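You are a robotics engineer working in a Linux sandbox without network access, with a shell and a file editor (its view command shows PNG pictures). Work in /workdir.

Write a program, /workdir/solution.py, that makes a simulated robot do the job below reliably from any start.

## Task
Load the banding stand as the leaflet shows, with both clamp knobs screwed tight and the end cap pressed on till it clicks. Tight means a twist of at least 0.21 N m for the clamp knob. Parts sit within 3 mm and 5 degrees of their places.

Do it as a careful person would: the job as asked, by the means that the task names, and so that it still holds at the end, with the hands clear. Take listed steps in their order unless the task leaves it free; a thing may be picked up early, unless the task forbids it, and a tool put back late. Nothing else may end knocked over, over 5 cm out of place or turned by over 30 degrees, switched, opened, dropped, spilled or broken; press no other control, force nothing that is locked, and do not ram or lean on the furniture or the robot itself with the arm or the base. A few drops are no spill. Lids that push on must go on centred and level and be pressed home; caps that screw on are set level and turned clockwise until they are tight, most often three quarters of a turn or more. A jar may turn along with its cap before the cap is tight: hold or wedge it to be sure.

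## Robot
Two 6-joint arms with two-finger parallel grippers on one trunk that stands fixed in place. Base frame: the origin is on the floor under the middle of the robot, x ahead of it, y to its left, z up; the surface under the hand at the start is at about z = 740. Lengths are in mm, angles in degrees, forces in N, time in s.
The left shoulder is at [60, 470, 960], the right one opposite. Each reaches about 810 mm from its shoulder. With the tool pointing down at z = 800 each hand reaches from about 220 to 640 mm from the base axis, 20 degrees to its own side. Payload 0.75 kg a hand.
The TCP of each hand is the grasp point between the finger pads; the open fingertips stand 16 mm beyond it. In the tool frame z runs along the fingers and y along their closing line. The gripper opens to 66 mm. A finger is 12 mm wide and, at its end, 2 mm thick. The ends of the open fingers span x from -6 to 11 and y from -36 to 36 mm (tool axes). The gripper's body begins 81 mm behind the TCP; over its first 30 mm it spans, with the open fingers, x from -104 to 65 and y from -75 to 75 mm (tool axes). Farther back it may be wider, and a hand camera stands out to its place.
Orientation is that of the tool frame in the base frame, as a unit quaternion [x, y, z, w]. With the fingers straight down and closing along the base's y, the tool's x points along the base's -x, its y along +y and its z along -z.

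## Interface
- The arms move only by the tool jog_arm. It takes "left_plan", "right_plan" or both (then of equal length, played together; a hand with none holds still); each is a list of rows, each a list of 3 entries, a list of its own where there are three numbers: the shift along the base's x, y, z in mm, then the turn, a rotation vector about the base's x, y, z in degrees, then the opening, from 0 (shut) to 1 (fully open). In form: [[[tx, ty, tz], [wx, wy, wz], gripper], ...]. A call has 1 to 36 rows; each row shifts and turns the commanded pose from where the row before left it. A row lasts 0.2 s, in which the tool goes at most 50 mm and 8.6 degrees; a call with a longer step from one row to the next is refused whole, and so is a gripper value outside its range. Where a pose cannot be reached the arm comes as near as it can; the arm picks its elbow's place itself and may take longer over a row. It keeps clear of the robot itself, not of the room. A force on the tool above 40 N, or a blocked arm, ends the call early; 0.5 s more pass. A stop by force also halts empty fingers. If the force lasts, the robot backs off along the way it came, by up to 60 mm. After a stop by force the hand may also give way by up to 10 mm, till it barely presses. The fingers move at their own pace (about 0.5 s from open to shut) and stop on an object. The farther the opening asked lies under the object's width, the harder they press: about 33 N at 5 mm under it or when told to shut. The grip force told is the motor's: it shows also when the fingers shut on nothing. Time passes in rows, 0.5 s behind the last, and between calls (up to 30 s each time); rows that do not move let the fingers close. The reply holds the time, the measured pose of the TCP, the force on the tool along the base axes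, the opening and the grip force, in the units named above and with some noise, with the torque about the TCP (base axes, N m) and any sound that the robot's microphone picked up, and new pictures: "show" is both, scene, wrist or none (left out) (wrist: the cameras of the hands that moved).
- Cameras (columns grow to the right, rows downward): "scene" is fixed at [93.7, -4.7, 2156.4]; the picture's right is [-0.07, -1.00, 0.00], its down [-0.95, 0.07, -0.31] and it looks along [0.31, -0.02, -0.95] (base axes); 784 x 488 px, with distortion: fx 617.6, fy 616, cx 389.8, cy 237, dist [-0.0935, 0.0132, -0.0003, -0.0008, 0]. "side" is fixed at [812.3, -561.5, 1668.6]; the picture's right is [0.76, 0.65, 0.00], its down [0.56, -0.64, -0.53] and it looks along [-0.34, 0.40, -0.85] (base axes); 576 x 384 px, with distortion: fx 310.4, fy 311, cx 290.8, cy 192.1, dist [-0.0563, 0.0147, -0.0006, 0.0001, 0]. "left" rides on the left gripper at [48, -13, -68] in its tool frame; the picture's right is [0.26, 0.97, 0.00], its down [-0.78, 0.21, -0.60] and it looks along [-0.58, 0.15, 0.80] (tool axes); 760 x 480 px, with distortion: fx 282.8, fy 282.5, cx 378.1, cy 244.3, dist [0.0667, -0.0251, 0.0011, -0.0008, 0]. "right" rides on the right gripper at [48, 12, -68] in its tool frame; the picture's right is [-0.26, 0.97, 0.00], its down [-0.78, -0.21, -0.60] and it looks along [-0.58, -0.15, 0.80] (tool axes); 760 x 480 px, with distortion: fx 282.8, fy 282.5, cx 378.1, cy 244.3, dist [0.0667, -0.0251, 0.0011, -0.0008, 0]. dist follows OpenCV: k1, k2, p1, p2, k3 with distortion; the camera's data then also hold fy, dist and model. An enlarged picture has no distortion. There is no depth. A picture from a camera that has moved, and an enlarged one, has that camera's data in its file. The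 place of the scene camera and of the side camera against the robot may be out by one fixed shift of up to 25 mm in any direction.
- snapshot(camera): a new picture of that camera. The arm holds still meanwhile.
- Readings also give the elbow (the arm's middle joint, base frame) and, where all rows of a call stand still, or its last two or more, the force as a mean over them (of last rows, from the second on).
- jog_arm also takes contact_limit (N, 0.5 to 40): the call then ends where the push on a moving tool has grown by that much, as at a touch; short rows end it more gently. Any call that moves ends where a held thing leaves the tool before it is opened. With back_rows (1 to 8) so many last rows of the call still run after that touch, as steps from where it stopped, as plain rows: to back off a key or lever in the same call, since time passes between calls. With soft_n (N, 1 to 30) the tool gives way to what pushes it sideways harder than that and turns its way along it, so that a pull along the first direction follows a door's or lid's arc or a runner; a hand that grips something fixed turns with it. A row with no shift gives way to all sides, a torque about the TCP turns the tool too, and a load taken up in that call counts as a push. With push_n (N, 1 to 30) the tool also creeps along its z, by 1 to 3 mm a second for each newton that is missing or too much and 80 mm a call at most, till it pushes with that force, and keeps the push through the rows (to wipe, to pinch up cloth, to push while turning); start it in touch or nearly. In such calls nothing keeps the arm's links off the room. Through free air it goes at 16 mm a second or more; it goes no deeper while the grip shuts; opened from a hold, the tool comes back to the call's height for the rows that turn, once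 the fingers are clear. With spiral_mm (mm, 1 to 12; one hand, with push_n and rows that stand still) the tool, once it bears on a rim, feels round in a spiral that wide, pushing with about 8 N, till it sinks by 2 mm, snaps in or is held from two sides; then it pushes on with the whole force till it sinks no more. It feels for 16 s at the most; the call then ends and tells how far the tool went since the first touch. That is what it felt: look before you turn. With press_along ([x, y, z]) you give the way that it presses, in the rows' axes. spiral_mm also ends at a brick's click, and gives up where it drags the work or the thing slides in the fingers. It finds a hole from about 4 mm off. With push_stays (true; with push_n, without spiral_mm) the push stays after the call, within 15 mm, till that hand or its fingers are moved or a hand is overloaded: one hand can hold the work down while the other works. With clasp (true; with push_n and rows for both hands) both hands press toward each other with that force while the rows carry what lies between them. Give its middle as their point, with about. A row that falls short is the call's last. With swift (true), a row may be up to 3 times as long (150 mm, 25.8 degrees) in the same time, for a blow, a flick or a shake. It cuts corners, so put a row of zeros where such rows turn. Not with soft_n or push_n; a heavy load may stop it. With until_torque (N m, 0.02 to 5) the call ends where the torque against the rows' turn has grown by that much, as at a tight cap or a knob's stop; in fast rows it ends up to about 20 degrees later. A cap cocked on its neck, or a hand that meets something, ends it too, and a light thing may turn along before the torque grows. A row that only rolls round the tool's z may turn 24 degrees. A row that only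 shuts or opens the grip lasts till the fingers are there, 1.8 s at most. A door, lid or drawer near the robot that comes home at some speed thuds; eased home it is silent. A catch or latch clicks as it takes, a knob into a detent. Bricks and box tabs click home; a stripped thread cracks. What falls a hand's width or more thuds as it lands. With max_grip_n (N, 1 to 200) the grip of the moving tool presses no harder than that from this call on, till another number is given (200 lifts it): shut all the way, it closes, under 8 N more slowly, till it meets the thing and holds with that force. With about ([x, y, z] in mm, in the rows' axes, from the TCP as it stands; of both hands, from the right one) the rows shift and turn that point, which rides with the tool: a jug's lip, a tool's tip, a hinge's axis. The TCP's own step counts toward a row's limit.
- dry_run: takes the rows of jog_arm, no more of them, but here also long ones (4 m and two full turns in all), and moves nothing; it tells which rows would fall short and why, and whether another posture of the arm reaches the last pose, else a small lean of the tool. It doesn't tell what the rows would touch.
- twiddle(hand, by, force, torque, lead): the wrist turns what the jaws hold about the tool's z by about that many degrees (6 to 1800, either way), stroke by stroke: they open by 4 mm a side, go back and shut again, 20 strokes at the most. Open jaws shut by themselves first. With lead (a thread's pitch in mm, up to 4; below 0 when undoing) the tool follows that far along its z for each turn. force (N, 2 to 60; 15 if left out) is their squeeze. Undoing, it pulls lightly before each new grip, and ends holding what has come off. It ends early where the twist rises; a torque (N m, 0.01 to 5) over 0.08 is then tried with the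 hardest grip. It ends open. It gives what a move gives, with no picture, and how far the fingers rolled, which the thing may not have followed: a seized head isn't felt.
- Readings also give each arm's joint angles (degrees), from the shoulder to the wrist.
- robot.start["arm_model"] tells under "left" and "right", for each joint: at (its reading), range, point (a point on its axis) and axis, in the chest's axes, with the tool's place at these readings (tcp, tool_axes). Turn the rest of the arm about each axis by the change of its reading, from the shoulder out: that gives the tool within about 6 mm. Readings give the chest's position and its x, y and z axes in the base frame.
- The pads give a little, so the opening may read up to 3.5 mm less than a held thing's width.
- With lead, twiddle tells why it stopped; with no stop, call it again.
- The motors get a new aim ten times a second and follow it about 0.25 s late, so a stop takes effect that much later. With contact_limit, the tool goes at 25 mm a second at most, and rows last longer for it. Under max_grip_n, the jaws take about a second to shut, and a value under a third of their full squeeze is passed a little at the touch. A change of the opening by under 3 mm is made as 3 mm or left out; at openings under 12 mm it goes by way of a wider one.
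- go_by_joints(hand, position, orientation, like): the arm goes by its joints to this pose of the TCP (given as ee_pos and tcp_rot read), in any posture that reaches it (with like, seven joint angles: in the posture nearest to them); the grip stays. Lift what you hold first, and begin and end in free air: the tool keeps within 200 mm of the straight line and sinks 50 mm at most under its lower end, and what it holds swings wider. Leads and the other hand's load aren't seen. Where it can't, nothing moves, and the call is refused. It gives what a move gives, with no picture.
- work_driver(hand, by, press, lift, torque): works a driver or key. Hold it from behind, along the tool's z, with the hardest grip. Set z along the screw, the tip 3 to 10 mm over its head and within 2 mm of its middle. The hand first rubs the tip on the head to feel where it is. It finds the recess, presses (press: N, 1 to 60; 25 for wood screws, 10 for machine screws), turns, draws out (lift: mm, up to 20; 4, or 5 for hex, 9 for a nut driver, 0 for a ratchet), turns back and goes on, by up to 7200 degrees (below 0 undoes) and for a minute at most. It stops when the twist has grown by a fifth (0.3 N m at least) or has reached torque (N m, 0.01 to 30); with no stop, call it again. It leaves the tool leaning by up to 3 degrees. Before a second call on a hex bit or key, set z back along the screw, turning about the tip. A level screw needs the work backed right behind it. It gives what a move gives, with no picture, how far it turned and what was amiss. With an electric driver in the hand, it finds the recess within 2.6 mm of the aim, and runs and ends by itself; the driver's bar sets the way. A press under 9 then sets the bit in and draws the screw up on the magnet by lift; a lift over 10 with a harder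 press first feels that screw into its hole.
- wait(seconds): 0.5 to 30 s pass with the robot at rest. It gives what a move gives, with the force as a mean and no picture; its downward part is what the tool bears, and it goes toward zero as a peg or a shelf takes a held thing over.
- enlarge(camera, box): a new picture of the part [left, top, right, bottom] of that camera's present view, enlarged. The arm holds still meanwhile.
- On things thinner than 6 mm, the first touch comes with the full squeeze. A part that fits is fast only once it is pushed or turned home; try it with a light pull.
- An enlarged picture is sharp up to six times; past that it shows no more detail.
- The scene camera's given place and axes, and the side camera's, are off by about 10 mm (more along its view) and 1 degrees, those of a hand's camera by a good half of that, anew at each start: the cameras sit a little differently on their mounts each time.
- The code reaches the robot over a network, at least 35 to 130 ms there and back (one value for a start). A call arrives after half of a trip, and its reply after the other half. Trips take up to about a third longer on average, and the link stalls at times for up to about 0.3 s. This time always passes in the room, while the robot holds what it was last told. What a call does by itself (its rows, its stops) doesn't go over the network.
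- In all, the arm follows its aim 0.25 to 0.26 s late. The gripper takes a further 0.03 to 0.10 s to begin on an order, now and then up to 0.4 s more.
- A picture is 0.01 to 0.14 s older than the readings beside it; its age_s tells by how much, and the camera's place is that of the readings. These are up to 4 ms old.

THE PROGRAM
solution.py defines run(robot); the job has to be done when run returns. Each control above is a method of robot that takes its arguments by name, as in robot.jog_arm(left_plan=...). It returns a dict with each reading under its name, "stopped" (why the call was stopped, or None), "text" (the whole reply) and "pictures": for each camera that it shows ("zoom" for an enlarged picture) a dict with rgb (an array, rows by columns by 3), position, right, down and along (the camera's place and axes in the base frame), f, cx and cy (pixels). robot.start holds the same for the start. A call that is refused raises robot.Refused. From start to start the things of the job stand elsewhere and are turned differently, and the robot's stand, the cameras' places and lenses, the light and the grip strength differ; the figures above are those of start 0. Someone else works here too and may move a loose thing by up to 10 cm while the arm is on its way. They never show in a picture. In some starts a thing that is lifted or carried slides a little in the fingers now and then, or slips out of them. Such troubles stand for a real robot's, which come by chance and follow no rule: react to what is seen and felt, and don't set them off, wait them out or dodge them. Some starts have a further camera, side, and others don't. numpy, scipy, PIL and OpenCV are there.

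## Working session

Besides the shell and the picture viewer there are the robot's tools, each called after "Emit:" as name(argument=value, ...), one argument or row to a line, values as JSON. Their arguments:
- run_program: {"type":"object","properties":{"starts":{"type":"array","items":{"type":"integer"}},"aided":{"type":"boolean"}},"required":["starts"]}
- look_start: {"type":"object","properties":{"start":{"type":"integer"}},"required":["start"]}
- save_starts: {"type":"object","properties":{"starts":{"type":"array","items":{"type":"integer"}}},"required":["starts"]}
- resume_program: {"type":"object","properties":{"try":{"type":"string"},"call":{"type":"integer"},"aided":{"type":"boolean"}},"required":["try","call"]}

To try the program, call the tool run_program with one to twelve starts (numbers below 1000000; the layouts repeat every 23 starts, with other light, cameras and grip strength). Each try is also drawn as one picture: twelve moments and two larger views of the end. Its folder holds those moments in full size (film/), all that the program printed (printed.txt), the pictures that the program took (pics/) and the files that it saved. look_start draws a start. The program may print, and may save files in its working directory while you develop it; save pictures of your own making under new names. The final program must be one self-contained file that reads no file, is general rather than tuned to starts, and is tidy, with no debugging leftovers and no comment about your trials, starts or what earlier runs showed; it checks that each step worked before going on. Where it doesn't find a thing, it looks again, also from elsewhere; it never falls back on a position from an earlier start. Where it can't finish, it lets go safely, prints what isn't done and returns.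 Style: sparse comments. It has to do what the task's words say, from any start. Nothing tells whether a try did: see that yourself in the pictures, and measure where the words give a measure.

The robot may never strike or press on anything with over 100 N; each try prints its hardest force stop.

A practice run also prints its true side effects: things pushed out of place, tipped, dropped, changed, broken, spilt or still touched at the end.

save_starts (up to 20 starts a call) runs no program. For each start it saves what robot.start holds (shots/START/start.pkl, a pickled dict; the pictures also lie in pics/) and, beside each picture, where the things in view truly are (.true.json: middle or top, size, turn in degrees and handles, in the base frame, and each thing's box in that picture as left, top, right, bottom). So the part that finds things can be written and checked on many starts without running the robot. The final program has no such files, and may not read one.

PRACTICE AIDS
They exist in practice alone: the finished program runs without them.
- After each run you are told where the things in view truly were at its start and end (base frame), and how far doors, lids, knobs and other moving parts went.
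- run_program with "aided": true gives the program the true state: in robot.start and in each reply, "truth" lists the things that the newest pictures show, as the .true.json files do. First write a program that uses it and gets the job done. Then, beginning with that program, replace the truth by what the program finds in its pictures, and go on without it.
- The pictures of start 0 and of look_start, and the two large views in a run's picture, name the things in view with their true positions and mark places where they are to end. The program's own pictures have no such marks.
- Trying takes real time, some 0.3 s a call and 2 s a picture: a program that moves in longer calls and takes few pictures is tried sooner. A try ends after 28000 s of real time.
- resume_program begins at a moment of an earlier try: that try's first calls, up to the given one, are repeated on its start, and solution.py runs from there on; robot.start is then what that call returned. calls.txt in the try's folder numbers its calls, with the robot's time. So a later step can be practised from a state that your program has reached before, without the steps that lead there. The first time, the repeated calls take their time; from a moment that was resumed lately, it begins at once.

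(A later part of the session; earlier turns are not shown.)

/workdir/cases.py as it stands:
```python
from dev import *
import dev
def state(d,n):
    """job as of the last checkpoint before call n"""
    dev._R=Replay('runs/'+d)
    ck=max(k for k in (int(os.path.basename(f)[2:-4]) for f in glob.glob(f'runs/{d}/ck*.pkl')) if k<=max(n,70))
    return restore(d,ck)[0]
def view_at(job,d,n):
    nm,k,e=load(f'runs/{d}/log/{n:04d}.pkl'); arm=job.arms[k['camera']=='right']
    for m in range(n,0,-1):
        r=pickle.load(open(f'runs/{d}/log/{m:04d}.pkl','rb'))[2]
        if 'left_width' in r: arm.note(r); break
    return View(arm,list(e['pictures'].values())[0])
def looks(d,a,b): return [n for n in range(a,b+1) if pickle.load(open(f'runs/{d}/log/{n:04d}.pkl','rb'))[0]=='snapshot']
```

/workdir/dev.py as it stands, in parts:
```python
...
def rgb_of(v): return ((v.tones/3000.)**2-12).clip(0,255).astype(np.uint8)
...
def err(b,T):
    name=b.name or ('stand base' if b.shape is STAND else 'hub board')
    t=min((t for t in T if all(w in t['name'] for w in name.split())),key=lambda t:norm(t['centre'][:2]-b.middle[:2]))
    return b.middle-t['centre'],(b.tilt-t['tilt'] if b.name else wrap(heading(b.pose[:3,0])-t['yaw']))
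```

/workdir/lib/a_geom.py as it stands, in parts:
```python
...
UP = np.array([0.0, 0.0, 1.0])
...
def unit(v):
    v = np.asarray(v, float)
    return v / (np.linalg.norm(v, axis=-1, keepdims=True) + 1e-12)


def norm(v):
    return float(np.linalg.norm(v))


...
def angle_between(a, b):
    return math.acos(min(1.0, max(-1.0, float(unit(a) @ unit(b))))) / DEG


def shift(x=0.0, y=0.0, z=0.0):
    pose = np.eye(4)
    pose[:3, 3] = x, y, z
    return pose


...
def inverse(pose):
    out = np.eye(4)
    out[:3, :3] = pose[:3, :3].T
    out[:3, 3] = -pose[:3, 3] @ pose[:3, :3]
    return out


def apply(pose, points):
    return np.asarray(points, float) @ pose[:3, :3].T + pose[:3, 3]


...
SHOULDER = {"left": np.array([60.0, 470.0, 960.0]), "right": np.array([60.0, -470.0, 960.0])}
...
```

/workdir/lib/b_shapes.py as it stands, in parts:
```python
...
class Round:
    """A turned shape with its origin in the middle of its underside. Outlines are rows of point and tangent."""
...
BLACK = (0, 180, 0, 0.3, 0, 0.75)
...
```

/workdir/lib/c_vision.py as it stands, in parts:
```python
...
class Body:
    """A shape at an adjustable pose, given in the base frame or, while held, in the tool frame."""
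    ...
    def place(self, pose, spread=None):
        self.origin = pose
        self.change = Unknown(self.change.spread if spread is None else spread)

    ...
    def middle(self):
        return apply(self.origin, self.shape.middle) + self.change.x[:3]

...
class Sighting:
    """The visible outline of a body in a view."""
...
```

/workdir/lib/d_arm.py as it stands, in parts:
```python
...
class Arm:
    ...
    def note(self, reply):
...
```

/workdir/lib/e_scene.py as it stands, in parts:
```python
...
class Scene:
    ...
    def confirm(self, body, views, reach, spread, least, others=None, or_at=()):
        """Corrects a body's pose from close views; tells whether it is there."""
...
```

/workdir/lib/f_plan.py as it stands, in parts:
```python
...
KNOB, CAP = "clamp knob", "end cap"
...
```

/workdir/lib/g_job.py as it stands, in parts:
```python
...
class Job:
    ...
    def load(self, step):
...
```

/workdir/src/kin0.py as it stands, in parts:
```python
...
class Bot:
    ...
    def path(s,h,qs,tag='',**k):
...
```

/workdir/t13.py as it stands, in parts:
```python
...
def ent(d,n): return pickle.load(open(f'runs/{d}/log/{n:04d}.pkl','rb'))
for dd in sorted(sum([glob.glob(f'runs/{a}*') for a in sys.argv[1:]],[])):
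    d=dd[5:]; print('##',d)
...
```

```bash
cd /workdir && cat > t14.py <<'EOF'
from cases import *
import re
def ent(d,n): return pickle.load(open(f'runs/{d}/log/{n:04d}.pkl','rb'))
rows=[]
for dd in sorted(glob.glob('runs/021*')+glob.glob('runs/019*')):
    d=dd[5:]; L=[l.split() for l in open(dd+'/out.txt') if l.split() and l.split()[0].isdigit()]
    n0=None
    # joint histories
    N=max(int(l[0]) for l in L); E={n:ent(d,n)[2] for n in range(1,N+1) if os.path.exists(f'runs/{d}/log/{n:04d}.pkl')}
    for l in L:
        n=int(l[0])
        if l[1:3]==['confirm','tip']: n0=n-2; job=state(d,n); 
        if l[1]=='lower': n0=None
        if l[1]=='home' and n0:
            side='left' if 'left_plan' in ent(d,n)[1] else 'right'; arm=job.arms[side=='right']
            if 'truth' not in E[n0]: continue
            arm.note(E[n0]); T0=arm.tool; q0=arm.q; arm.note(E[n]); T1=arm.tool; q1=arm.q
            f=lambda e,T:min((t for t in e['truth'] if 'stand' not in t['name']),key=lambda t:norm(np.array(t['centre'])-T[:3,3]))
            a,b=f(E[n0],T0),f(E[n],T1)
            if a['name']!=b['name']: continue
            p=apply(inverse(T0),np.array(a['centre'])); err=np.array(b['centre'])-apply(T1,p)
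            rad=unit((T1[:3,3]-SHOULDER[side])*[1,1,0]); tan=np.cross(UP,rad); tx=unit(T1[:3,0]*[1,1,0])
            rows.append((d,n,a['name'],side,err@rad,err@tan,err[2],err@tx,err@np.cross(UP,tx),q0,q1,n0))
pickle.dump(rows,open('x/rows.pkl','wb'))
A=np.array([r[4:9] for r in rows]); print(len(A),A.mean(0),A.std(0))
for r in rows:
    if 'knob' in r[2] and r[0] in('021_start10','021_start9','021_start4','021_start6'): print(r[0][9:],r[1],r[3],np.round(r[4:9],1),np.round(r[10]))
EOF
python t14.py | sed 's/  */ /g' | awk 'NR==1 || NR%2==0'
```

```text
Traceback (most recent call last):
  File "/workdir/t14.py", line 19, in <module>
    a,b=f(E[n0],T0),f(E[n],T1)
        ~^^^^^^^^^^
  File "/workdir/t14.py", line 18, in <lambda>
    f=lambda e,T:min((t for t in e['truth'] if 'stand' not in t['name']),key=lambda t:norm(np.array(t['centre'])-T[:3,3]))
                 ~~~^^^^^^^^^^^^^^^^^^^^^^^^^^^^^^^^^^^^^^^^^^^^^^^^^^^^^^^^^^^^^^^^^^^^^^^^^^^^^^^^^^^^^^^^^^^^^^^^^^^^^^
ValueError: min() iterable argument is empty
```

```bash
cd /workdir && sed -i "s/key=lambda t:norm(np.array(t\['centre'\])-T\[:3,3\]))/key=lambda t:norm(np.array(t['centre'])-T[:3,3]),default=None)/; s/if a\['name'\]!=b\['name'\]: continue/if not a or not b or a['name']!=b['name'] or norm(np.array(b['centre'])-T1[:3,3])>70: continue/" t14.py && python t14.py | sed 's/  */ /g' | awk 'NR==1 || NR%2==0'
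```

```text
510 [ 0.03 -0.04 0.01 -0.01 0.03] [0.52 0.44 0.44 0.51 0.46]
10 508 right [ 0.1 -0.8 -0.7 0.2 0.8] [ 38. 16. 113. 24. 32. -50.]
10 527 right [-0.4 0.6 -0.2 0.6 -0.4] [ 51. 15. 116. -30. 30. 54.]
10 539 right [ 0.2 -0. -0. -0.2 -0.1] [ 51. 15. 116. -30. 30. 55.]
10 548 right [-0.5 -0.8 0. 0.1 1. ] [ 51. 15. 116. -29. 30. 54.]
10 557 right [-0.5 -0.1 -0.4 0.4 0.3] [ 52. 13. 120. -40. 26. 65.]
10 566 right [ 0.1 0.2 0. 0. -0.2] [ 52. 13. 120. -40. 25. 65.]
10 602 right [-0.6 -0.4 0.8 0.5 0.5] [ 46. 17. 109. -7. 37. 21.]
10 762 right [-0.1 0. -0.9 0.1 -0. ] [31. 45. 52. -1. 66. 1.]
4 347 right [-0. 0.1 0.3 0.1 -0.1] [27. 33. 81. -1. 56. 8.]
4 496 left [ 0.1 -0.4 -0.4 -0.1 0.4] [-46. 51. 45. -2. 49. 5.]
4 498 left [-0.7 0.4 0.2 0.7 -0.3] [-46. 51. 45. -1. 50. 5.]
4 507 left [ 0.8 -0.2 0.2 -0.8 0.1] [-46. 51. 44. -1. 51. 4.]
4 516 left [-0.1 -0.2 0.3 0.1 0.2] [-47. 50. 45. -0. 50. 4.]
6 383 right [-0.4 -0.4 0.2 0. 0.6] [ 50. 20. 113. -52. 39. 99.]
6 395 right [-0.3 0.1 -0.2 0.3 0.2] [ 50. 20. 113. -53. 39. 101.]
6 397 right [-0.6 0.1 0. 0.5 0.4] [ 50. 20. 113. -52. 39. 100.]
6 406 right [ 1.1 0.2 0.8 -0.6 -1. ] [ 50. 19. 113. -53. 39. 100.]
6 415 right [ 0. -0.3 0. -0.2 0.2] [ 51. 20. 112. -50. 42. 97.]
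6 444 right [ 1.1 -0.4 0.2 -1.1 -0.4] [ 44. 18. 109. -27. 38. 63.]
6 456 right [-0.4 0.6 0. 0.7 -0.2] [ 44. 18. 108. -25. 39. 62.]
6 609 right [ 0.2 -0.4 0.7 -0.1 0.4] [ 28. 47. 50. 5. 60. -13.]
9 404 right [-0.3 0. -0.2 0.2 -0.2] [ 15. 42. 75. 49. 47. -85.]
9 413 right [-0.4 0.3 -0.9 0.1 -0.5] [ 15. 41. 75. 48. 47. -84.]
9 422 right [-0.4 -0.3 0.1 0.5 -0. ] [ 15. 41. 75. 48. 47. -84.]
9 438 right [ 0.6 0.6 -0.7 -0.8 0.1] [ 15. 41. 75. 47. 47. -84.]
9 440 right [-0.1 1. -0.6 -0.6 -0.7] [ 15. 41. 75. 47. 47. -83.]
9 520 right [ 0.2 0.1 -0.6 -0.2 -0. ] [ 22. 43. 63. 9. 59. -31.]
9 522 right [-0.1 -0. 0.1 0.1 -0. ] [ 22. 43. 63. 9. 59. -32.]
9 534 right [ 0.2 -0.6 0.6 0.1 0.6] [ 23. 43. 64. 7. 58. -31.]
9 772 right [ 0.4 -0.3 1.1 -0.5 -0.1] [ 43. 11. 107. -18. 52. 63.]
```

```bash
cd /workdir && cat dev.py && sed -n 1,200p lib/e_scene.py | grep -n -A48 "def confirm" && grep -n -B1 -A22 "class Knob\|^KNOB\|knob" lib/b_shapes.py | head -120
```

```text
import glob,json,time,sys,os
os.environ['OMP_NUM_THREADS']=os.environ['OPENBLAS_NUM_THREADS']='1'
for _f in sorted(glob.glob('/workdir/lib/*.py')): exec(compile(open(_f).read(),_f,'exec'))
from devlog import *
exec(open("/workdir/devtail.py").read())
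from mont import mont
cv2.setNumThreads(1)
np.set_printoptions(precision=2,suppress=True,linewidth=200)
def rgb_of(v): return ((v.tones/3000.)**2-12).clip(0,255).astype(np.uint8)
def overlay(v,bodies,k=1,crop=None,others=None,gamma=.75):
    im=cv2.resize((255*(rgb_of(v)/255)**gamma).astype(np.uint8),None,fx=k,fy=k,interpolation=cv2.INTER_CUBIC)
    for b in bodies:
        for u in Sighting(v,b,bodies if others is None else others).pixels: cv2.circle(im,tuple(np.rint((u+.5)*k-.5).astype(int)),1 if k>1 else 0,(255,0,255),-1)
    if crop is not None:
        u=(v.project(crop[0])*k).astype(int); w=crop[1]; im=cv2.getRectSubPix(im,(2*w,2*w),tuple(map(float,u)))
    return np.ascontiguousarray(im[::-1,::-1])
def survey_data(d,last=56):
    R=Replay(d); arms={h:Arm(R,h) for h in SHOULDER}; views=[]; T={}
    for n in range(3,last):
        nm,k,r=load(f'{d}/log/{n:04d}.pkl')
        if 'left_ee_pos' in r:
            for a in arms.values(): a.note(r)
        for t in r.get('truth',[]): T[t['name'],tuple(np.round(np.array(t['centre'])/20))]=t
        for c,p in r['pictures'].items():
            if c in arms: views.append(View(arms[c],p))
    return list(arms.values()),views,list(T.values())
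def err(b,T):
    name=b.name or ('stand base' if b.shape is STAND else 'hub board')
    t=min((t for t in T if all(w in t['name'] for w in name.split())),key=lambda t:norm(t['centre'][:2]-b.middle[:2]))
    return b.middle-t['centre'],(b.tilt-t['tilt'] if b.name else wrap(heading(b.pose[:3,0])-t['yaw']))
```

```bash
cd /workdir && cat lib/e_scene.py | sed -n 1,140p; grep -n -i -B1 -A6 "knob" lib/b_shapes.py | head -90
```

```text
# ---------------------------------------------------------------- finding things

MAP_STEP = 4
FLAT = (30, 30, 0.3, 0.2, 0.2, 5)
LYING = (30, 30, 0.7, 3, 3, 10)
LOOSE = (30, 30, 2, 5, 5, 5)


def top_view(views, grid, feature):
    """Mean over the views of a picture feature at the points of a level grid."""
    total = weights = 0
    for view in views:
        pixels = view.project(grid)
        weight = view.sample(view.clear_area, pixels) * (250 / np.linalg.norm(grid - view.pose[:3, 3], axis=-1)) ** 3
        total, weights = total + weight * feature(view, pixels), weights + weight
    return (total / (weights + 0.02)).astype(np.float32)


def tint(view, pixels):
    tones = view.sample(view.tones, pixels).astype(np.float32)
    return tones / tones.sum(-1, keepdims=True)


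def busyness(view, pixels):
    """High where edges of several directions lie close together."""
    edges = view.edges.astype(np.float32) / 127
    amount = cv2.blur(np.linalg.norm(edges, axis=-1), (25, 25)) - np.linalg.norm(cv2.blur(edges, (25, 25)), axis=-1)
    return view.sample(amount, pixels)


def oddness_map(views):
    """From above: 0 where the bare table shows, up to 1 elsewhere."""
    grid, usual = table_grid(MAP_STEP, TABLE + 9), {}
    for view in views:
        pixels = view.project(grid[10:-15:4, 45:-45:4])
        usual.setdefault(view.arm, []).append(tint(view, pixels)[view.sample(view.clear_area, pixels)])
    for arm, tints in usual.items():
        tints = np.vstack(tints)
        usual[arm] = np.median(tints[tints[:, 1] >= np.median(tints[:, 1])], 0)
    return top_view(views, grid, lambda v, p: np.minimum(np.linalg.norm(tint(v, p) - usual[v.arm], axis=-1) / 0.015, 1))


def find_slabs(views, wanted):
    """Finds plates as rectangles of another colour than the table's."""
    step, odd = MAP_STEP, oddness_map(views)
    grid = table_grid(step, TABLE + 9)
    ticks = np.arange(-46, 47) * step
    around = np.stack([*np.meshgrid(ticks, ticks, indexing="ij"), np.zeros((93, 93))], -1)
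    found = []
    for kinds in wanted:
        shape, options = kinds[0], []
        for yaw in range(0, 180, 2):
            outside = (np.abs(apply(turn(z=-yaw), around)[..., :2]) - shape.half).max(-1)
            kernel = -np.sign(outside) * (np.abs(outside) < 14) + 0.1 * (outside < 0)
            score = cv2.filter2D(odd - 0.5, -1, kernel.astype(np.float32), borderType=cv2.BORDER_CONSTANT)
            for other in found:
                score[np.linalg.norm(grid - other.middle, axis=-1) < 150] = -1e9
            options.append((score.max(), *grid[np.unravel_index(score.argmax(), score.shape)][:2], yaw))
        _, x, y, yaw = max(options)
        near = best_views(views, np.array([x, y, TABLE]), 7)
        body = Body(shape, shift(x, y, TABLE) @ turn(z=yaw))
        fit_outlines([(view, body) for view in near], [body.change], [6, 4, 2.5, 1.5])
        ways = [Body(way, body.pose @ turn(z=yaw)) for way in kinds for yaw in (0, 180)]
        found.append(max(ways, key=lambda way: sum(
            slide_to_edges(Body(pin, way.pose @ shift(*at)), best_views(views, apply(way.pose, at + pin.middle), 6), 3)
            * pin.height for pin, at in way.shape.pins)))
    return found


def overlap(body, other):
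    return isinstance(other.shape, Round) and not other.held and other.tilt < 45 and \
        norm((body.middle - other.middle)[:2]) < 0.8 * (body.shape.radius + other.shape.radius)


class Scene:
    def __init__(self):
        self.stand = self.cluttered = None
        self.slabs, self.parts, self.loaded = [], [], []

    def bodies(self, without=None):
        return [body for body in self.slabs + self.parts if body is not without]

    def ground(self, points, margin=0.0):
        """Height of the table, board or plate under each point."""
        points = np.asarray(points, float)
        height = np.full(points.shape[:-1], TABLE)
        for slab in self.slabs:
            on = (np.abs(apply(inverse(slab.pose), points)[..., :2]) < slab.shape.half + margin).all(-1)
            height = np.where(on, TABLE + slab.shape.height, height)
        return height

    def resting_poses(self, shape, spot, upset):
        """The ways a part can rest near a spot, each with the freedom to leave it in a fit."""
        def posed(rotation, floor):
            lowest = min(z * rotation[2, 2] - r * norm(rotation[2, :2]) for r, z in shape.profile)
            return shift(*spot[:2] - apply(rotation, shape.middle)[:2], floor - lowest) @ rotation

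        ways = [np.eye(4)] + [turn(x=180)] * (upset and not shape.reversible)
        for floor in {float(self.ground(spot, margin)) for margin in (-8, 8)}:
            for way in ways:
                yield posed(way, floor), FLAT
            if shape.height > (0.9 if upset else 1.5) * shape.radius:
                for yaw in range(0, 180 if shape.reversible else 360, 12 if shape.height > 50 else 20):
                    yield posed(turn(z=yaw) @ turn(y=90), floor), LYING
            if upset and shape.radius > 20 and not shape.reversible:
                lean = 118 if shape.profile[0][0] == shape.radius else 62
                for yaw in range(0, 360, 20):
                    yield posed(turn(z=yaw) @ turn(y=lean), floor), LOOSE
        for slab in self.slabs:
            local = apply(inverse(slab.pose), spot)[:2]
            beyond = local - np.clip(local, 8 - slab.shape.half, slab.shape.half - 8)
            if 0 < norm(beyond) < shape.radius + 14 + shape.height / 4:
                hinge = np.cross(UP, slab.pose[:3, :2] @ unit(beyond))
                for lean, way in itertools.product((9, 15, 22) if shape.radius > 20 else (18, 28, 38), ways):
                    yield posed(turn(*hinge * lean) @ way, TABLE), LOOSE

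    def likely_spots(self, views, others, colour, bore, radius, height, around=None, reach=0.0):
        step = MAP_STEP
        grid = table_grid(step, TABLE + 3 + height)
        if around is not None:
            grid = grid[np.abs(grid[:, 0, 0] - around[0]) < reach][:, np.abs(grid[0, :, 1] - around[1]) < reach]
        score = top_view(views, grid, (lambda v, p: v.coloured(v.sample(v.hsv, p), colour)) if colour else busyness)
        out = np.hypot(*np.mgrid[-12:13, -12:13]) * step
        face, halo = (out < radius) & (out > bore - 6), np.abs(out - radius - 10) < 7
        score = cv2.filter2D(score, -1, face / face.sum() - 0.7 * halo / halo.sum())
        for other in others:
            if isinstance(other.shape, Round) and not other.held:
                score[np.linalg.norm((grid - other.middle)[..., :2], axis=-1) < other.shape.radius + 5] = 0
        least = 0.2 * score.max()
        for _ in range(10 if colour in (None, BLACK) else 4):
            if score.max() <= max(least, 0.005):
                break
            spot = grid[np.unravel_index(score.argmax(), score.shape)]
            score[np.linalg.norm(grid - spot, axis=-1) < radius + 8] = 0
            yield spot

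    def find(self, name, views, others, upset=False, **region):
        """The best match for a part that none of the other bodies explains."""
        shape, trials, matches = SHAPES[name], [], []
        signs = [(shape.colour, shape.bore, shape.radius, min(shape.height, 40 if shape.colour else 20))]
154-    "keeper disc": tube(29, 8, 5.5, WHITE),
155:    "clamp knob": Round([(9, 0), (9, 3), (15.7, 3), (15.7, 15)], 4.2, BLACK),
156-    "end cap": Dome([(9, 0), (9, 12), (5, 15)], 4.2, BLACK),
157-    "spacer sleeve": tube(11, 30, 5.5, None),
158-}
159-
160-FINGER = np.array([[8.3, 0, 16], [-2, 0, 16], [8.3, 1.5, 16], [-2, 1.5, 16], [17, 20, -27], [17, 3, -27],
161-                   [-21, 4, -34], [-15, 22, -30], [-24, 6, -62], [-24, 30, -62], [20, 6, -62], [20, 30, -62]])
```

```bash
cd /workdir && cat lib/e_scene.py | sed -n 141,260p; sed -n 170,380p lib/c_vision.py
```

```text
        if name == "film reel":
            signs = signs * upset + [(CARDBOARD, 0, 22, shape.height)]
        for spot in [spot for sign in signs for spot in self.likely_spots(views, others, *sign, **region)]:
            near, poses = best_views(views, (spot + [*spot[:2], TABLE]) / 2, 5), []
            for pose, freedom in self.resting_poses(shape, spot, upset):
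                body = Body(shape, pose, freedom, name)
                score = slide_to_edges(body, near, 9 + shape.extent / 4 if shape.colour else 21, others)
                if not any(overlap(body, other) for other in others):
                    poses.append((score, body, near))
            trials += sorted(poses, key=lambda trial: -trial[0])[:3]
        for _, body, near in sorted(trials, key=lambda trial: -trial[0])[:5 if shape.colour else 10]:
            fit_outlines([(view, body) for view in near], [body.change], [2.5, 1.5, 1, 0.7], others)
            found = match(body, near, others)
            matches.append(found._replace(merit=found.merit * (1.0 if body.tilt < 2 else 0.95)))
        return best_match(matches)

    def survey(self, arms, views):
        for arm in arms:
            own = [view for view in views if view.arm is arm]
            calibrate_lens(arm, own)
            arm.level = table_level(own)
        calibrate_by_colours(arms, views)
        self.slabs = find_slabs(views, [BOARDS, BOARDS, [STAND]])
        self.stand = self.slabs[-1]
        self.adjust(arms, views, [4, 3, 2, 1.2])
        self.cluttered = cv2.blur(oddness_map(views), (21, 21))
        self.take_stock(views, 0.55)
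        self.adjust(arms, views, [1.2, 0.8, 0.6])
        self.take_stock(views, 0.5)

    def revise(self, views):
        """Checks all things against new views, and seeks those that are not where they were."""
        def stays(body):
            return self.confirm(body, best_views(views, body.middle, 6), 8, body.change.spread, 0.3)

        if not all([stays(slab) for slab in self.slabs]):
            self.slabs = find_slabs(views, [BOARDS, BOARDS, [self.stand.shape]])
            self.stand = self.slabs[-1]
            for slab in self.slabs:
                stays(slab)
        self.cluttered = cv2.blur(oddness_map(views), (21, 21))
        self.parts = [part for part in self.parts if stays(part)]
        self.take_stock(views, 0.55, True)

    def find_on_post(self, name, views, foot, length):
        """The best match for a part along a post, or fallen beside it."""
        shape, others, free = SHAPES[name], self.bodies(), (3, 3, 3, 8, 8, 8)
        poses = [shift(z=z) for z in np.arange(0, length + 3, 2)]
        for yaw, (out, lean) in itertools.product(range(0, 360, 30), ((0.55, 30), (1.35, 0))):
            poses.append(turn(z=yaw) @ shift(out * shape.radius, 0, shape.radius * lean / 100) @ turn(y=lean))
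        poses += [pose @ shape.flip for pose in poses if not shape.reversible]
        trials = [Body(shape, shift(*foot) @ pose, free, name) for pose in poses]
        trials = sorted(trials, key=lambda body: -slide_to_edges(body, views, 7.5, others))[:8]
        for body in trials:
            fit_outlines([(view, body) for view in views], [body.change], [2.5, 1.5, 1, 0.7, 0.5], others)
        return best_match(match(body, views, others) for body in trials)

    def missing(self):
        names = list(SHAPES) + ["clamp knob"]
        for part in self.parts + self.loaded:
            names.remove(part.name)
        return names

    def count_as_loaded(self, part, at):
        self.parts.remove(part)
        self.loaded.append(part)
        self.stand.shape = self.stand.shape.with_pin(part.shape, at)

    def accept(self, found, least):
        if found.quality > least:
            self.parts.append(found.body)
        return found.quality > least

    def take_stock(self, views, least, upset=False):
        for name in self.missing():
            self.accept(self.find(name, views, self.bodies(), upset), least)

    def confirm(self, body, views, reach, spread, least, others=None, or_at=()):
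        """Corrects a body's pose from close views; tells whether it is there."""
        others, matches = others or self.bodies(body), []
        for pose, slide in itertools.product([body.pose, *or_at], (False, True)):
            trial = Body(body.shape, pose, spread, held=body.held)
            if slide:
                slide_to_edges(trial, views, reach, others, 0.75)
            fit_outlines([(view, trial) for view in views], [trial.change], [1.2, 0.8, 0.5, 0.4], others)
            found = match(trial, views, others, False)
            matches.append(found._replace(merit=found.merit * (0.96 if matches else 1.0)))
        found = best_match(matches)
        log("confirm", body.name, round(found.quality, 2), *([found.body.middle - body.middle, round(angle_between(body.pose[:3, 2], found.body.pose[:3, 2]), 1)] if found.body else []), [round(m.merit / (found.merit + 1e-9) * 100) for m in matches])  #D
        if found.quality > least:
            body.place(found.body.pose)
        return found.quality > least

    def free_spots(self, without):
        grid = table_grid(MAP_STEP, TABLE)
        spots = grid[::8, ::8][self.cluttered[::8, ::8] < 0.45]
        spots = spots[(spots[:, 0] > 280) & (spots[:, 0] < 460) & (self.ground(spots, 45) == TABLE)]
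        for part in self.parts:
            if part is not without:
                spots = spots[np.linalg.norm((spots - part.middle)[:, :2], axis=1) > part.shape.extent + 55]
        return spots

    def adjust(self, arms, views, reaches):
        """Fits the arms' errors and the poses of all things to all views at once."""
        pairs = [(view, body) for view in views for body in self.bodies()
                 if body in self.slabs or view.inside(view.project(body.middle))]
        pairs += [(view, Body(view.fingers, np.eye(4), held=True)) for view in views if view.fingers.width > 15]
        unknowns = [unknown for arm in arms for unknown in arm.errors]
        unknowns += [view.slack for view in views] + [body.change for body in self.bodies()]
        unknowns += [arm.eye for arm in arms if self.parts]
        fit_outlines(pairs, unknowns, reaches, self.parts)


        tones = sum(cv2.remap(self.view.tones, (across + k * aside).astype(np.float32), None, cv2.INTER_CUBIC,
                              borderMode=cv2.BORDER_REPLICATE) / np.float32(3) for k in (-1, 0, 1))
        slope = np.linalg.norm(tones[:, 2:] - tones[:, :-2], axis=-1) / (2 * step)
        before, here, after, offsets = slope[:, :-2], slope[:, 1:-1], slope[:, 2:], offsets[2:-2]
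        strength = self.view.strength(here) * ((here > before) & (here >= after))
        best = np.arange(self.count), (strength * np.exp(-0.5 * (offsets / reach) ** 2)).argmax(1)
        bend = np.minimum(before[best] - 2 * here[best] + after[best], -1e-6)
        return offsets[best[1]] + step * np.clip(0.5 * (before[best] - after[best]) / bend, -0.5, 0.5), strength[best]

    def support(self):
        tolerance = math.hypot(0.8, 0.3 * self.scale)
        miss, strength = self.find_edges(1.5 * tolerance)
        found = unit(self.view.sample(self.view.edges, self.pixels + miss[:, None] * self.normals))
        parallel = np.clip((found * self.facing).sum(1) * 2 - 0.8, 0, 1)
        return float(np.mean(np.minimum(strength * 1.6, 1) * parallel * np.exp(-0.5 * (miss / tolerance) ** 2)))

    def colour_share(self):
        shape, pose = self.body.shape, self.body.pose
        skin = shape.skin(shape.extent / 4)
        points = apply(pose, skin[~shape.hides(skin, apply(inverse(pose), self.camera[:3, 3]))])
        pixels = self.view.project(points[self.shows(points)], self.camera)
        return self.view.coloured(self.view.sample(self.view.hsv, pixels), shape.colour).sum() / max(len(pixels), 1)

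    def shifted_support(self, shifts):
        pixels = self.pixels + np.tensordot(shifts, self.flow, 1)
        return (self.view.sample(self.view.edges, pixels) * self.facing).sum((1, 2)) / (127 * self.count)


def sightings_of(pairs, others=(), spacing=4.0):
    return [s for s in (Sighting(view, body, others, spacing) for view, body in pairs) if s.count >= 8]


def fit_outlines(pairs, unknowns, reaches, others=()):
    """Adjusts the unknowns until the outlines lie on picture edges, sought within each reach in turn."""
    ends = np.cumsum([len(u.x) for u in unknowns])
    stiffness = 1 / np.concatenate([u.spread for u in unknowns]) ** 2

    def twists(locate, depends):
        out = np.zeros((6, ends[-1]))
        for unknown, end in zip(unknowns, ends):
            if unknown in depends:
                back = inverse(locate())
                for i in range(len(unknown.x)):
                    unknown.x[i] += 1e-4
                    d = locate() @ back / 1e-4
                    unknown.x[i] -= 1e-4
                    out[:, end - len(unknown.x) + i] = *d[:3, 3], d[2, 1], d[0, 2], d[1, 0]
        return out

    for reach in reaches:
        terms, cameras = [], {}
        bodies = {body: twists(body.locate, [body.change]) for body in {body for _, body in pairs}}
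        for s in sightings_of(pairs, others):
            view, arm, held = s.view, s.view.arm, s.body.held
            if (view, held) not in cameras:
                cameras[view, held] = twists(arm.lens if held else view.locate, [*arm.errors, arm.eye, view.slack])
            pixels = max(1.3, reach * s.scale)
            miss, strength = s.find_edges(pixels)
            pull = (s.flow * s.normals).sum(-1).T
            weight = strength * min(1, 60 / s.count) / (0.5 + (0.25 * s.scale) ** 2)
            terms.append((np.hstack([pull, np.cross(s.points, pull)]), bodies[s.body] - cameras[view, held],
                          miss, weight, 0.5 * pixels))
        x = np.concatenate([u.x for u in unknowns])
        step = np.zeros_like(x)
        for power in (1, 1, 2, 2):
            normal, gradient = np.diag(stiffness), -stiffness * x
            for slope, twist, miss, weight, width in terms:
                weighted = slope.T * weight / (1 + ((slope @ (twist @ step) - miss) / width) ** 2) ** power
                normal += twist.T @ (weighted @ slope @ twist)
                gradient += twist.T @ (weighted @ miss)
            step = np.linalg.solve(normal, gradient)
        for unknown, end in zip(unknowns, ends):
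            unknown.x += step[end - len(unknown.x):end]
        for view in {view for view, _ in pairs}:
            view.update()


Match = collections.namedtuple("Match", "body quality merit")
NO_MATCH = Match(None, 0.0, 0.0)


def match(body, views, others, by_colour=True):
    """How well the views bear a body out: its quality from 0 to 1, and a merit that favours a rich outline."""
    seen = sightings_of([(view, body) for view in views], others)
    weights = np.array([s.share for s in seen])
    if weights.sum() < 0.1:
        return NO_MATCH
    quality, length = np.average([(s.support(), s.length) for s in seen], 0, weights)
    if by_colour and body.shape.colour:
        quality *= min(1.0, 0.3 + 1.4 * np.average([s.colour_share() for s in seen], weights=weights))
    return Match(body, quality, quality * math.sqrt(length))


def best_match(matches):
    return max(matches, key=lambda found: found.merit, default=NO_MATCH)


def slide_to_edges(body, views, reach, others=(), step=1.5):
    """Shifts a body, level or else along the finger pads, to where most of its outline meets edges."""
    ticks = np.arange(-reach, reach + 0.01, step)
    shifts = np.array(list(itertools.product(ticks, ticks, [0.0])))[:, [0, 2, 1] if body.held else [0, 1, 2]]
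    seen = sightings_of([(view, body) for view in views], others, 5.0)
    if not seen:
        return 0.0
    score = sum(s.share * s.shifted_support(shifts) for s in seen) / (sum(s.share for s in seen) + 0.2)
    body.place(shift(*shifts[score.argmax()]) @ body.pose)
    return score.max()


def best_views(views, point, count):
    def worth(view):
        pixel, eye = view.project(point), view.pose[:3, 3]
        covered = view.fingers.hides(apply(inverse(view.tool), [point]), view.lens[:3, 3], 2.0)[0]
        return 0.0 if covered or not view.inside(pixel, 15) else 1 / norm(point - eye)
    rated = sorted(((worth(view), view) for view in views), key=lambda pair: -pair[0])
    return [view for value, view in rated[:count] if value > 0]


# ---------------------------------------------------------------- calibration

WORK_LOW, WORK_HIGH = np.array([230.0, -700.0]), np.array([750.0, 700.0])
LANDMARKS = "brake disc", "yellow hub", "blue hub", "green hub", "guide roller", "paper roll", "keeper disc"


def table_grid(step, z):
    x, y = (np.arange(low, high, step) for low, high in zip(WORK_LOW, WORK_HIGH))
    return np.stack([*np.meshgrid(x, y, indexing="ij"), np.full((len(x), len(y)), z)], -1)


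def table_level(views):
    values = []
    for view in views:
        pixels = view.project(table_grid(15, TABLE)[5:-5, 12:-12])
        values.append(view.sample(view.hsv, pixels)[view.sample(view.clear_area, pixels)][:, 2])
    return float(np.median(np.concatenate(values)))


def calibrate_lens(arm, views):
    """Finds how the camera sits on the hand from the dark outline of the fingers."""
    pairs = [(view, Body(view.fingers, np.eye(4), held=True)) for view in views if view.fingers.width > 15]
    ticks = np.arange(-18, 18.1, 1.5)
    shifts, score = np.array(list(itertools.product(ticks, repeat=3))), 0
    for view, body in pairs[::2]:
        lines = body.shape.outline(None, 3.0)
        shade = cv2.GaussianBlur(np.log(view.tones.mean(2, dtype=np.float32)), (0, 0), 2.5)
        slope = np.dstack([-cv2.Sobel(shade, -1, 0, 1), cv2.Sobel(shade, -1, 1, 0)]) / 8
        along = unit(view.project(lines[:, :3] + lines[:, 3:], arm.mount) - view.project(lines[:, :3], arm.mount))
        pixels = view.project(lines[:, :3] - shifts[:, None], arm.mount)
        score += np.tanh((view.sample(slope, pixels) * along).sum(-1) / 0.025).mean(1)
    arm.eye.x[:3] = shifts[score.argmax()]
    for view in views:
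        view.update()
    fit_outlines(pairs, [arm.eye], [1.2, 0.8, 0.5, 0.4])
    for view in views:
        view.update()


def colour_spots(view, shape):
    """Directions, in the camera's frame, of the patches that have a part's colour and size."""
    mask = view.coloured(view.hsv, shape.colour).astype(np.uint8)
    clear, spots = view.clear_area, []
    size = math.sqrt(shape.radius ** 2 * 0.75 + shape.radius * shape.height * 0.3)
    for contour in cv2.findContours(cv2.medianBlur(mask, 3), cv2.RETR_EXTERNAL, cv2.CHAIN_APPROX_NONE)[0]:
        m = cv2.moments(cv2.convexHull(contour))
        if m["m00"] < 40 or view.sample(clear, contour[:, 0]).mean() < 0.9:
            continue
        ray = view.ray([m["m10"] / m["m00"], m["m01"] / m["m00"]])
        way = view.pose[:3, :3] @ ray
        distance = (TABLE + 8 + shape.height / 2 - view.pose[2, 3]) / min(way[2], -0.01)
        point = view.pose[:3, 3] + way * distance
        radius = math.sqrt(m["m00"] / math.pi * ray[2] ** 3) * distance / view.focal[0]
        if 0.65 < radius / size < 1.4 and np.all((point[:2] > WORK_LOW) & (point[:2] < WORK_HIGH)):
            spots.append((view, ray, point))
    return spots


def calibrate_by_colours(arms, views):
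    """A first estimate of the joints' misreadings, from coloured parts seen in many views."""
    def miss(spot, point):
        view, ray, _ = spot
        return (view.pose[:3, :3] @ ray - unit(point - view.pose[:3, 3])) / DEG

    marks, groups = [], []
    for name in LANDMARKS:
        spots = [spot for view in views for spot in colour_spots(view, SHAPES[name])]
        group = max(([s for s in spots if norm(miss(s, spot[2])) < 10] for spot in spots), key=len, default=[])
        if len(group) >= 3:
            marks.append(np.median([s[2] for s in group], 0))
            groups.append(group)
    if len(marks) < 3:
        raise Trouble("too few parts in sight to calibrate the arms")

    def residuals(x):
        for arm, offset in zip(arms, x[:12].reshape(2, 6)):
            arm.offset.x = offset.copy()
        for view in views:
            view.update()
        moves = x[12:].reshape(-1, 3)
        misses = [miss(spot, mark + move) / 0.5 for mark, move, group in zip(marks, moves, groups) for spot in group]
        return np.concatenate([*misses, *(arm.offset.x / arm.offset.spread for arm in arms), *(moves / [60, 60, 4])])

    x = np.zeros(12 + 3 * len(marks))
    for loss, scale in (("soft_l1", 3.0), ("cauchy", 2.0)):
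        x = least_squares(residuals, x, loss=loss, f_scale=scale, x_scale=[1] * 12 + [8] * (len(x) - 12), max_nfev=10).x
    residuals(x)
```

```bash
cd /workdir && python - <<'EOF'
from cases import *
ims=[]
for d,n in (('021_start10',514),('021_start10',525),('021_start10',555),('021_start9',419),('021_start9',436),('021_start6',412)):
    nm,k,e=load(f'runs/{d}/log/{n:04d}.pkl'); im=list(e['pictures'].values())[0]['rgb']
    im=cv2.resize((255*(im/255)**.7).astype(np.uint8)[120:400,230:530],None,fx=1.6,fy=1.6,interpolation=cv2.INTER_CUBIC); ims.append(im)
cv2.imwrite('v/a.png',np.vstack([np.hstack(ims[:3]),np.hstack(ims[3:])])[...,::-1])
EOF
```

```text
(no output)
```

View /workdir/v/a.png

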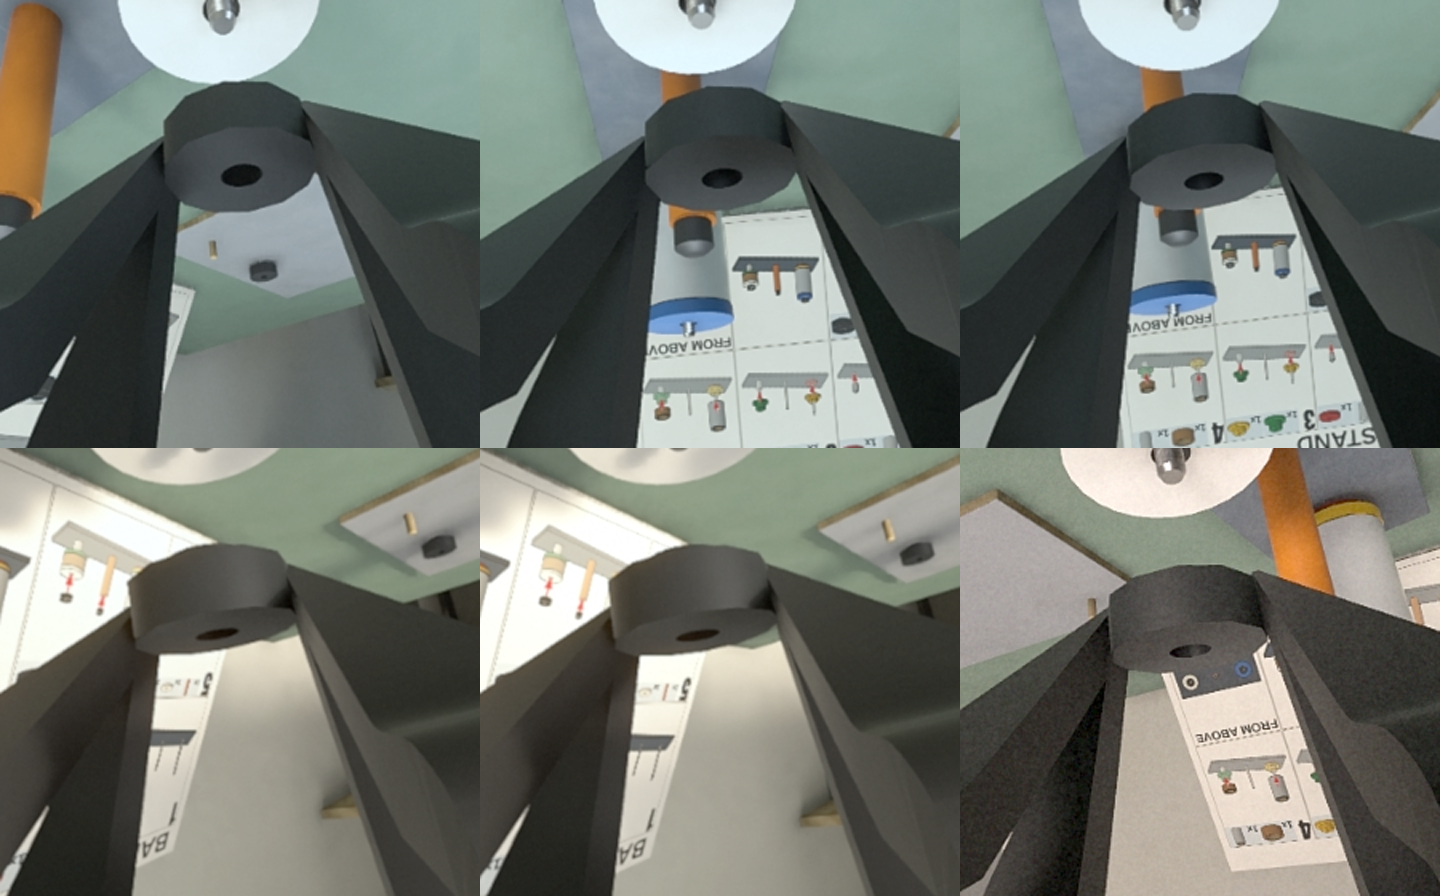

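```bash
cd /workdir && cat > t15.py <<'EOF'
from cases import *
import re
def ent(d,n): return pickle.load(open(f'runs/{d}/log/{n:04d}.pkl','rb'))
rows=[]
for dd in sorted(sum([glob.glob(f'runs/{a}*') for a in sys.argv[1:]],[])):
    d=dd[5:]; L=[l for l in open(dd+'/out.txt') if l.split() and l.split()[0].isdigit()]
    n0=None; cur=None
    for ln in L:
        l=ln.split(); n=int(l[0])
        if l[1:3]==['confirm','tip']: n0=n-1; job=state(d,n); cur=[]
        if l[1]=='home' and n0:
            nm,k,e=ent(d,n); side='left' if 'left_plan' in k else 'right'; arm=job.arms[side=='right']; arm.note(e); T1=arm.tool
            b=min((t for t in e.get('truth',[]) if 'stand' not in t['name']),key=lambda t:norm(np.array(t['centre'])-T1[:3,3]),default=None)
            if not b or norm(np.array(b['centre'])-T1[:3,3])>70: continue
            est=np.array([float(x) for x in re.search(r'\[(.*)\]',ln).group(1).split()])
            refs=[t['centre'][:2] for t in e['truth'] if t is not b and 'stand' not in t['name'] and norm(np.subtract(t['centre'],b['centre'])[:2])<12]
            if any(w in b['name'] for w in('roller','cap')): refs+=[t['centre'][:2] for t in e['truth'] if 'stand' in t['name']]
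            if refs: cur.append(np.array(b['centre'][:2])-np.mean(refs,0)-est[:2]); last=(b,T1,side,np.mean(refs,0))
        if l[1]=='lower' and n0:
            if cur:
                b,T1,side,ref=last; out=unit(-T1[:2,0]); err=np.mean(cur,0)
                rows.append((b['name'],d,n0,side,round(angle_between(T1[:3,2],-UP)),err@out,err@[-out[1],out[0]]))
            n0=None
pickle.dump(rows,open('x/rows.pkl','wb'))
for name in sorted({r[0] for r in rows}):
    A=np.array([r[5:] for r in rows if r[0]==name]); print(name,len(A),A.mean(0),A.std(0),np.abs(A).max(0))
print(' | '.join(f"{r[1][2]}s{r[1][9:]} {r[2]} {r[3][0]} L{r[4]} {r[5]:.1f} {r[6]:.1f}" for r in rows if 'knob' in r[0]))
EOF
python t15.py 019 021
```

```text
blue hub 14 [ 0.46 -0.36] [0.76 0.46] [1.8  1.38]
bundling film reel 14 [ 0.1  -0.17] [0.7  0.19] [1.57 0.47]
clamp knob 55 [-2.04  0.21] [0.93 0.59] [4.15 1.78]
end cap 44 [ 0.35 -0.12] [0.42 0.43] [1.3 1.1]
green hub 14 [ 0.41 -0.14] [0.59 0.4 ] [1.44 0.74]
guide roller 14 [0.06 0.33] [0.52 0.58] [0.99 1.28]
keeper disc 14 [0.57 0.04] [0.67 0.32] [1.5  0.54]
paper band roll 14 [-0.25  0.02] [0.43 0.25] [0.99 0.39]
yellow hub 14 [ 0.39 -0.06] [0.85 0.5 ] [1.92 1.09]
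9s0 388 r L25 -1.8 0.4 | 9s0 653 r L10 -0.1 0.8 | 9s1 543 r L25 -1.6 1.2 | 9s1 552 r L24 -1.3 0.1 | 9s1 691 l L18 -1.6 -0.0 | 9s1 704 l L18 -1.5 -0.2 | 9s2 346 r L25 -0.9 0.6 | 9s2 584 l L18 -2.0 0.0 | 9s5 552 r L18 -0.9 0.8 | 9s5 560 r L16 -0.8 0.9 | 9s5 719 r L30 -0.9 0.2 | 9s6 397 r L36 -2.9 -0.5 | 9s6 587 r L17 -4.0 -0.5 | 9s6 778 r L24 -1.5 -0.5 | 9s6 839 r L25 -1.3 -0.2 | 9s7 328 r L10 -1.3 0.2 | 9s7 506 l L37 -2.7 -0.7 | 9s7 518 l L37 -1.8 -0.1 | 1s1 381 r L21 -2.7 0.4 | 1s1 520 l L17 -0.9 0.7 | 1s10 506 r L24 -2.2 0.2 | 1s10 514 r L24 -2.7 0.5 | 1s10 525 r L27 -3.0 1.0 | 1s10 536 r L27 -2.7 0.9 | 1s10 545 r L26 -3.1 0.4 | 1s10 555 r L31 -4.1 1.1 | 1s10 563 r L31 -3.2 1.0 | 1s10 600 r L18 -1.7 0.5 | 1s10 760 r L18 -1.3 0.1 | 1s11 397 r L17 -1.7 0.4 | 1s11 563 r L31 -1.4 0.4 | 1s11 574 r L32 -0.8 0.7 | 1s4 345 r L10 -0.2 -0.3 | 1s4 486 l L37 -2.3 -0.1 | 1s4 494 l L35 -3.2 -0.4 | 1s4 505 l L34 -2.5 -0.7 | 1s4 513 l L34 -2.2 -0.3 | 1s6 381 r L36 -2.6 0.1 | 1s6 392 r L36 -2.8 -0.2 | 1s6 403 r L37 -1.8 0.2 | 1s6 412 r L35 -4.2 -0.2 | 1s6 442 r L24 -1.0 -0.0 | 1s6 453 r L23 -1.8 -0.1 | 1s6 606 r L24 -1.9 0.4 | 1s8 354 r L25 -2.0 0.6 | 1s8 722 l L29 -2.5 -1.8 | 1s8 733 l L29 -2.1 -0.9 | 1s9 402 r L43 -2.2 -0.2 | 1s9 410 r L43 -2.1 0.7 | 1s9 419 r L42 -3.0 0.4 | 1s9 428 r L42 -2.9 0.4 | 1s9 436 r L42 -3.5 0.9 | 1s9 517 r L18 -1.5 1.0 | 1s9 531 r L18 -1.0 0.5 | 1s9 770 r L17 -2.7 0.8
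```

```bash
cd /workdir && sed -n 1,112p lib/b_shapes.py && cat > t16.py <<'EOF'
from cases import *
rows=[r for r in pickle.load(open('x/rows.pkl','rb')) if 'knob' in r[0]]
OLD=Round([(9, 0), (9, 3), (15.7, 3), (15.7, 15)], 4.2, BLACK)
import dev; dev.log=lambda *a:None
def case(r):
    job=state(r[1],r[2]); v=view_at(job,r[1],r[2]); arm=v.arm
    e=pickle.load(open(f'runs/{r[1]}/log/{r[2]:04d}.pkl','rb'))[2]; T=arm.tool
    b=min((t for t in e['truth'] if 'knob' in t['name']),key=lambda t:norm(np.array(t['centre'])-T[:3,3]))
    st=[t for t in e['truth'] if 'stand' in t['name']]
    c=np.array(b['centre'])+([*(job.scene.stand.middle[:2]-st[0]['centre'][:2]),0] if st else 0)
    p=Body(OLD,inverse(T)@shift(*c-[0,0,7.5]),name=KNOB,held=True); p.place(shift(y=-p.middle[1])@p.pose)
    for i in range(2): job.scene.confirm(p,[v],7,(3,.6,3,1.5,6,1.5),.3)
    return job,v,p,T
if __name__=='__main__':
    ims=[]
    for i in (1,13,22,25,40,50):
        job,v,p,T=case(rows[i]); print(rows[i][1:],p.middle)
        im=cv2.resize((255*(rgb_of(v)/255)**.55).astype(np.uint8),None,fx=4,fy=4,interpolation=cv2.INTER_CUBIC)
        P=Sighting(v,p,[]).pixels
        for u in P: cv2.circle(im,tuple(np.rint((u+.5)*4-.5).astype(int)),1,(255,0,255),-1)
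        ims.append(cv2.getRectSubPix(im,(500,400),tuple(map(float,(P.max(0)+P.min(0))*2)))[::-1,::-1])
    cv2.imwrite('v/a.png',np.vstack([np.hstack(ims[:3]),np.hstack(ims[3:])])[...,::-1])
EOF
python t16.py
```

```text
# ---------------------------------------------------------------- shapes

def ring(radius, z, spacing):
    count = int(np.clip(2 * math.pi * radius / spacing, 8, 72))
    a = (np.arange(count) + 0.5) * 2 * math.pi / count
    c, s = np.cos(a), np.sin(a)
    return np.stack([radius * c, radius * s, 0 * a + z, -s, c, 0 * a], 1)


def segment(a, b, spacing):
    a, b = np.array(a, float), np.array(b, float)
    count = int(np.clip(norm(b - a) / spacing, 2, 48))
    points = a + (np.arange(count)[:, None] + 0.5) / count * (b - a)
    return np.hstack([points, np.tile(unit(b - a), (count, 1))])


def behind_hull(points, eye, planes, grow):
    start = points @ planes[:, :3].T + planes[:, 3] - grow
    rate = (eye - points) @ planes[:, :3].T + 1e-9
    cut = -start / rate
    return np.where(rate < 0, cut, 0).max(1, initial=0) < np.where(rate > 0, cut, 1).min(1, initial=1)


class Round:
    """A turned shape with its origin in the middle of its underside. Outlines are rows of point and tangent."""

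    def __init__(self, profile, bore=0.0, colour=None, marks=()):
        self.profile, self.bore, self.colour = profile, bore, colour
        self.radius, self.height = np.max(profile, 0).astype(float)
        self.middle = np.array([0, 0, self.height / 2])
        self.extent = math.hypot(self.radius, self.height / 2)
        self.rings = list(profile) + [(r, z) for r in (bore, *marks) if r for z in (0, self.height)]
        pairs = [(a, b) for a, b in zip(profile, profile[1:]) if b[1] > a[1]]
        self.walls = [(a[0], a[1], b[1]) for a, b in pairs if a[0] == b[0]]
        self.solids = np.array([(min(a[0], b[0]), a[1], b[1]) for a, b in pairs], float)
        self.flip = turn_about(self.middle, [180, 0, 0])
        self.reversible = np.allclose([(r, self.height - z) for r, z in profile[::-1]], profile)

    def hides(self, points, eye, grow=-0.15):
        radius, low, high = (self.solids + [grow, -grow, grow]).T[:, :, None]
        d = eye - points + 1e-7
        a, b = (d[:, :2] ** 2).sum(1), (points[:, :2] * d[:, :2]).sum(1)
        root = np.sqrt(np.maximum(b * b - a * ((points[:, :2] ** 2).sum(1) - radius ** 2), 0))
        u, v = (low - points[:, 2]) / d[:, 2], (high - points[:, 2]) / d[:, 2]
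        enter = np.maximum((-b - root) / a, np.minimum(u, v)).clip(0)
        leave = np.minimum((-b + root) / a, np.maximum(u, v)).clip(None, 1)
        return (enter < leave).any(0)

    def outline(self, eye, spacing):
        lines = [ring(r, z, spacing) for r, z in self.rings]
        for (r, low, high), sign in itertools.product(self.walls, (-1, 1)):
            if norm(eye[:2]) > r:
                a = heading(eye) * DEG + sign * math.acos(r / norm(eye[:2]))
                x, y = r * math.cos(a), r * math.sin(a)
                lines.append(segment([x, y, low], [x, y, high], spacing))
        lines = np.vstack(lines)
        return lines[~self.hides(lines[:, :3], eye)]

    @functools.cache
    def skin(self, spacing):
        path = [(self.bore, 0), *self.profile, (self.bore, self.height)]
        spots = np.vstack([segment([*a, 0], [*b, 0], spacing) for a, b in zip(path, path[1:])])
        return np.vstack([ring(r, z, spacing)[:, :3] for r, z in spots[:, :2]])


class Dome(Round):
    """A cap with a blind bore, whose rounded top shows an edge only against what lies behind it."""

    def __init__(self, profile, bore, colour):
        super().__init__(profile, 0.0, colour)
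        self.rings = profile[:-1] + [(bore, 0)]

    def outline(self, eye, spacing):
        (wide, low), (narrow, high) = self.profile[-2:]
        crown = ring(narrow, high, spacing)
        sight = eye - crown[:, :3]
        slope = (crown[:, :2] * sight[:, :2]).sum(1) * (high - low) / narrow + (wide - narrow) * sight[:, 2]
        skyline = (slope * sight[:, 2] < 0) & ~self.hides(crown[:, :3], eye)
        return np.vstack([super().outline(eye, spacing), crown[skyline]])


class Slab:
    """A plate with upright pins."""
    colour = None

    def __init__(self, size, pins, bevel=0.0):
        self.half, self.height, self.edge = np.array(size[:2]) / 2, size[2], size[2] - bevel
        self.pins = [(pin, np.array([x, y, size[2]], float)) for pin, x, y in pins]
        self.corners = np.array([[-1, -1], [1, -1], [1, 1], [-1, 1]]) * self.half
        self.middle = np.array([0.0, 0.0, size[2]])
        self.extent = norm(self.half) + 20

    def with_pin(self, pin, at):
        slab = copy.copy(self)
        slab.pins = self.pins + [(pin, at)]
        return slab

    def hides(self, points, eye, grow=-0.15):
        return np.any([pin.hides(points - at, eye - at, grow) for pin, at in self.pins], 0)

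    def outline(self, eye, spacing):
        lines = []
        for a, b in zip(self.corners, np.roll(self.corners, -1, 0)):
            lines.append(segment([*a, self.edge], [*b, self.edge], 1.5 * spacing))
            if (eye[:2] - a) @ unit(a + b) > 0.25 * eye[2]:
                lines.append(segment([*a, 0], [*b, 0], 3 * spacing))
        for pin, at in self.pins:
            nearness = norm(eye - at - pin.middle) / norm(eye)
            lines.append(pin.outline(eye - at, spacing * nearness) + [*at, 0, 0, 0])
        lines = np.vstack(lines)
        return lines[~self.hides(lines[:, :3], eye)]

('019_start0', 653, 'right', 10, np.float64(-0.09341949620113955), np.float64(0.841556440277486)) [ 6.31 -0.26 13.05]
('019_start6', 778, 'right', 24, np.float64(-1.452748378516493), np.float64(-0.5345298389355366)) [ 3.16 -0.44 15.87]
('021_start10', 525, 'right', 27, np.float64(-2.971383468320158), np.float64(1.0468430083691576)) [-0.12 -0.54 17.  ]
('021_start10', 555, 'right', 31, np.float64(-4.117304261808531), np.float64(1.110317799393858)) [-1.61 -0.79 18.55]
('021_start6', 412, 'right', 35, np.float64(-4.152849841219499), np.float64(-0.20194712348866709)) [ 2.11 -0.5  12.69]
('021_start9', 428, 'right', 42, np.float64(-2.885035761399409), np.float64(0.355764887845748)) [ 5.04 -0.52 13.87]
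```

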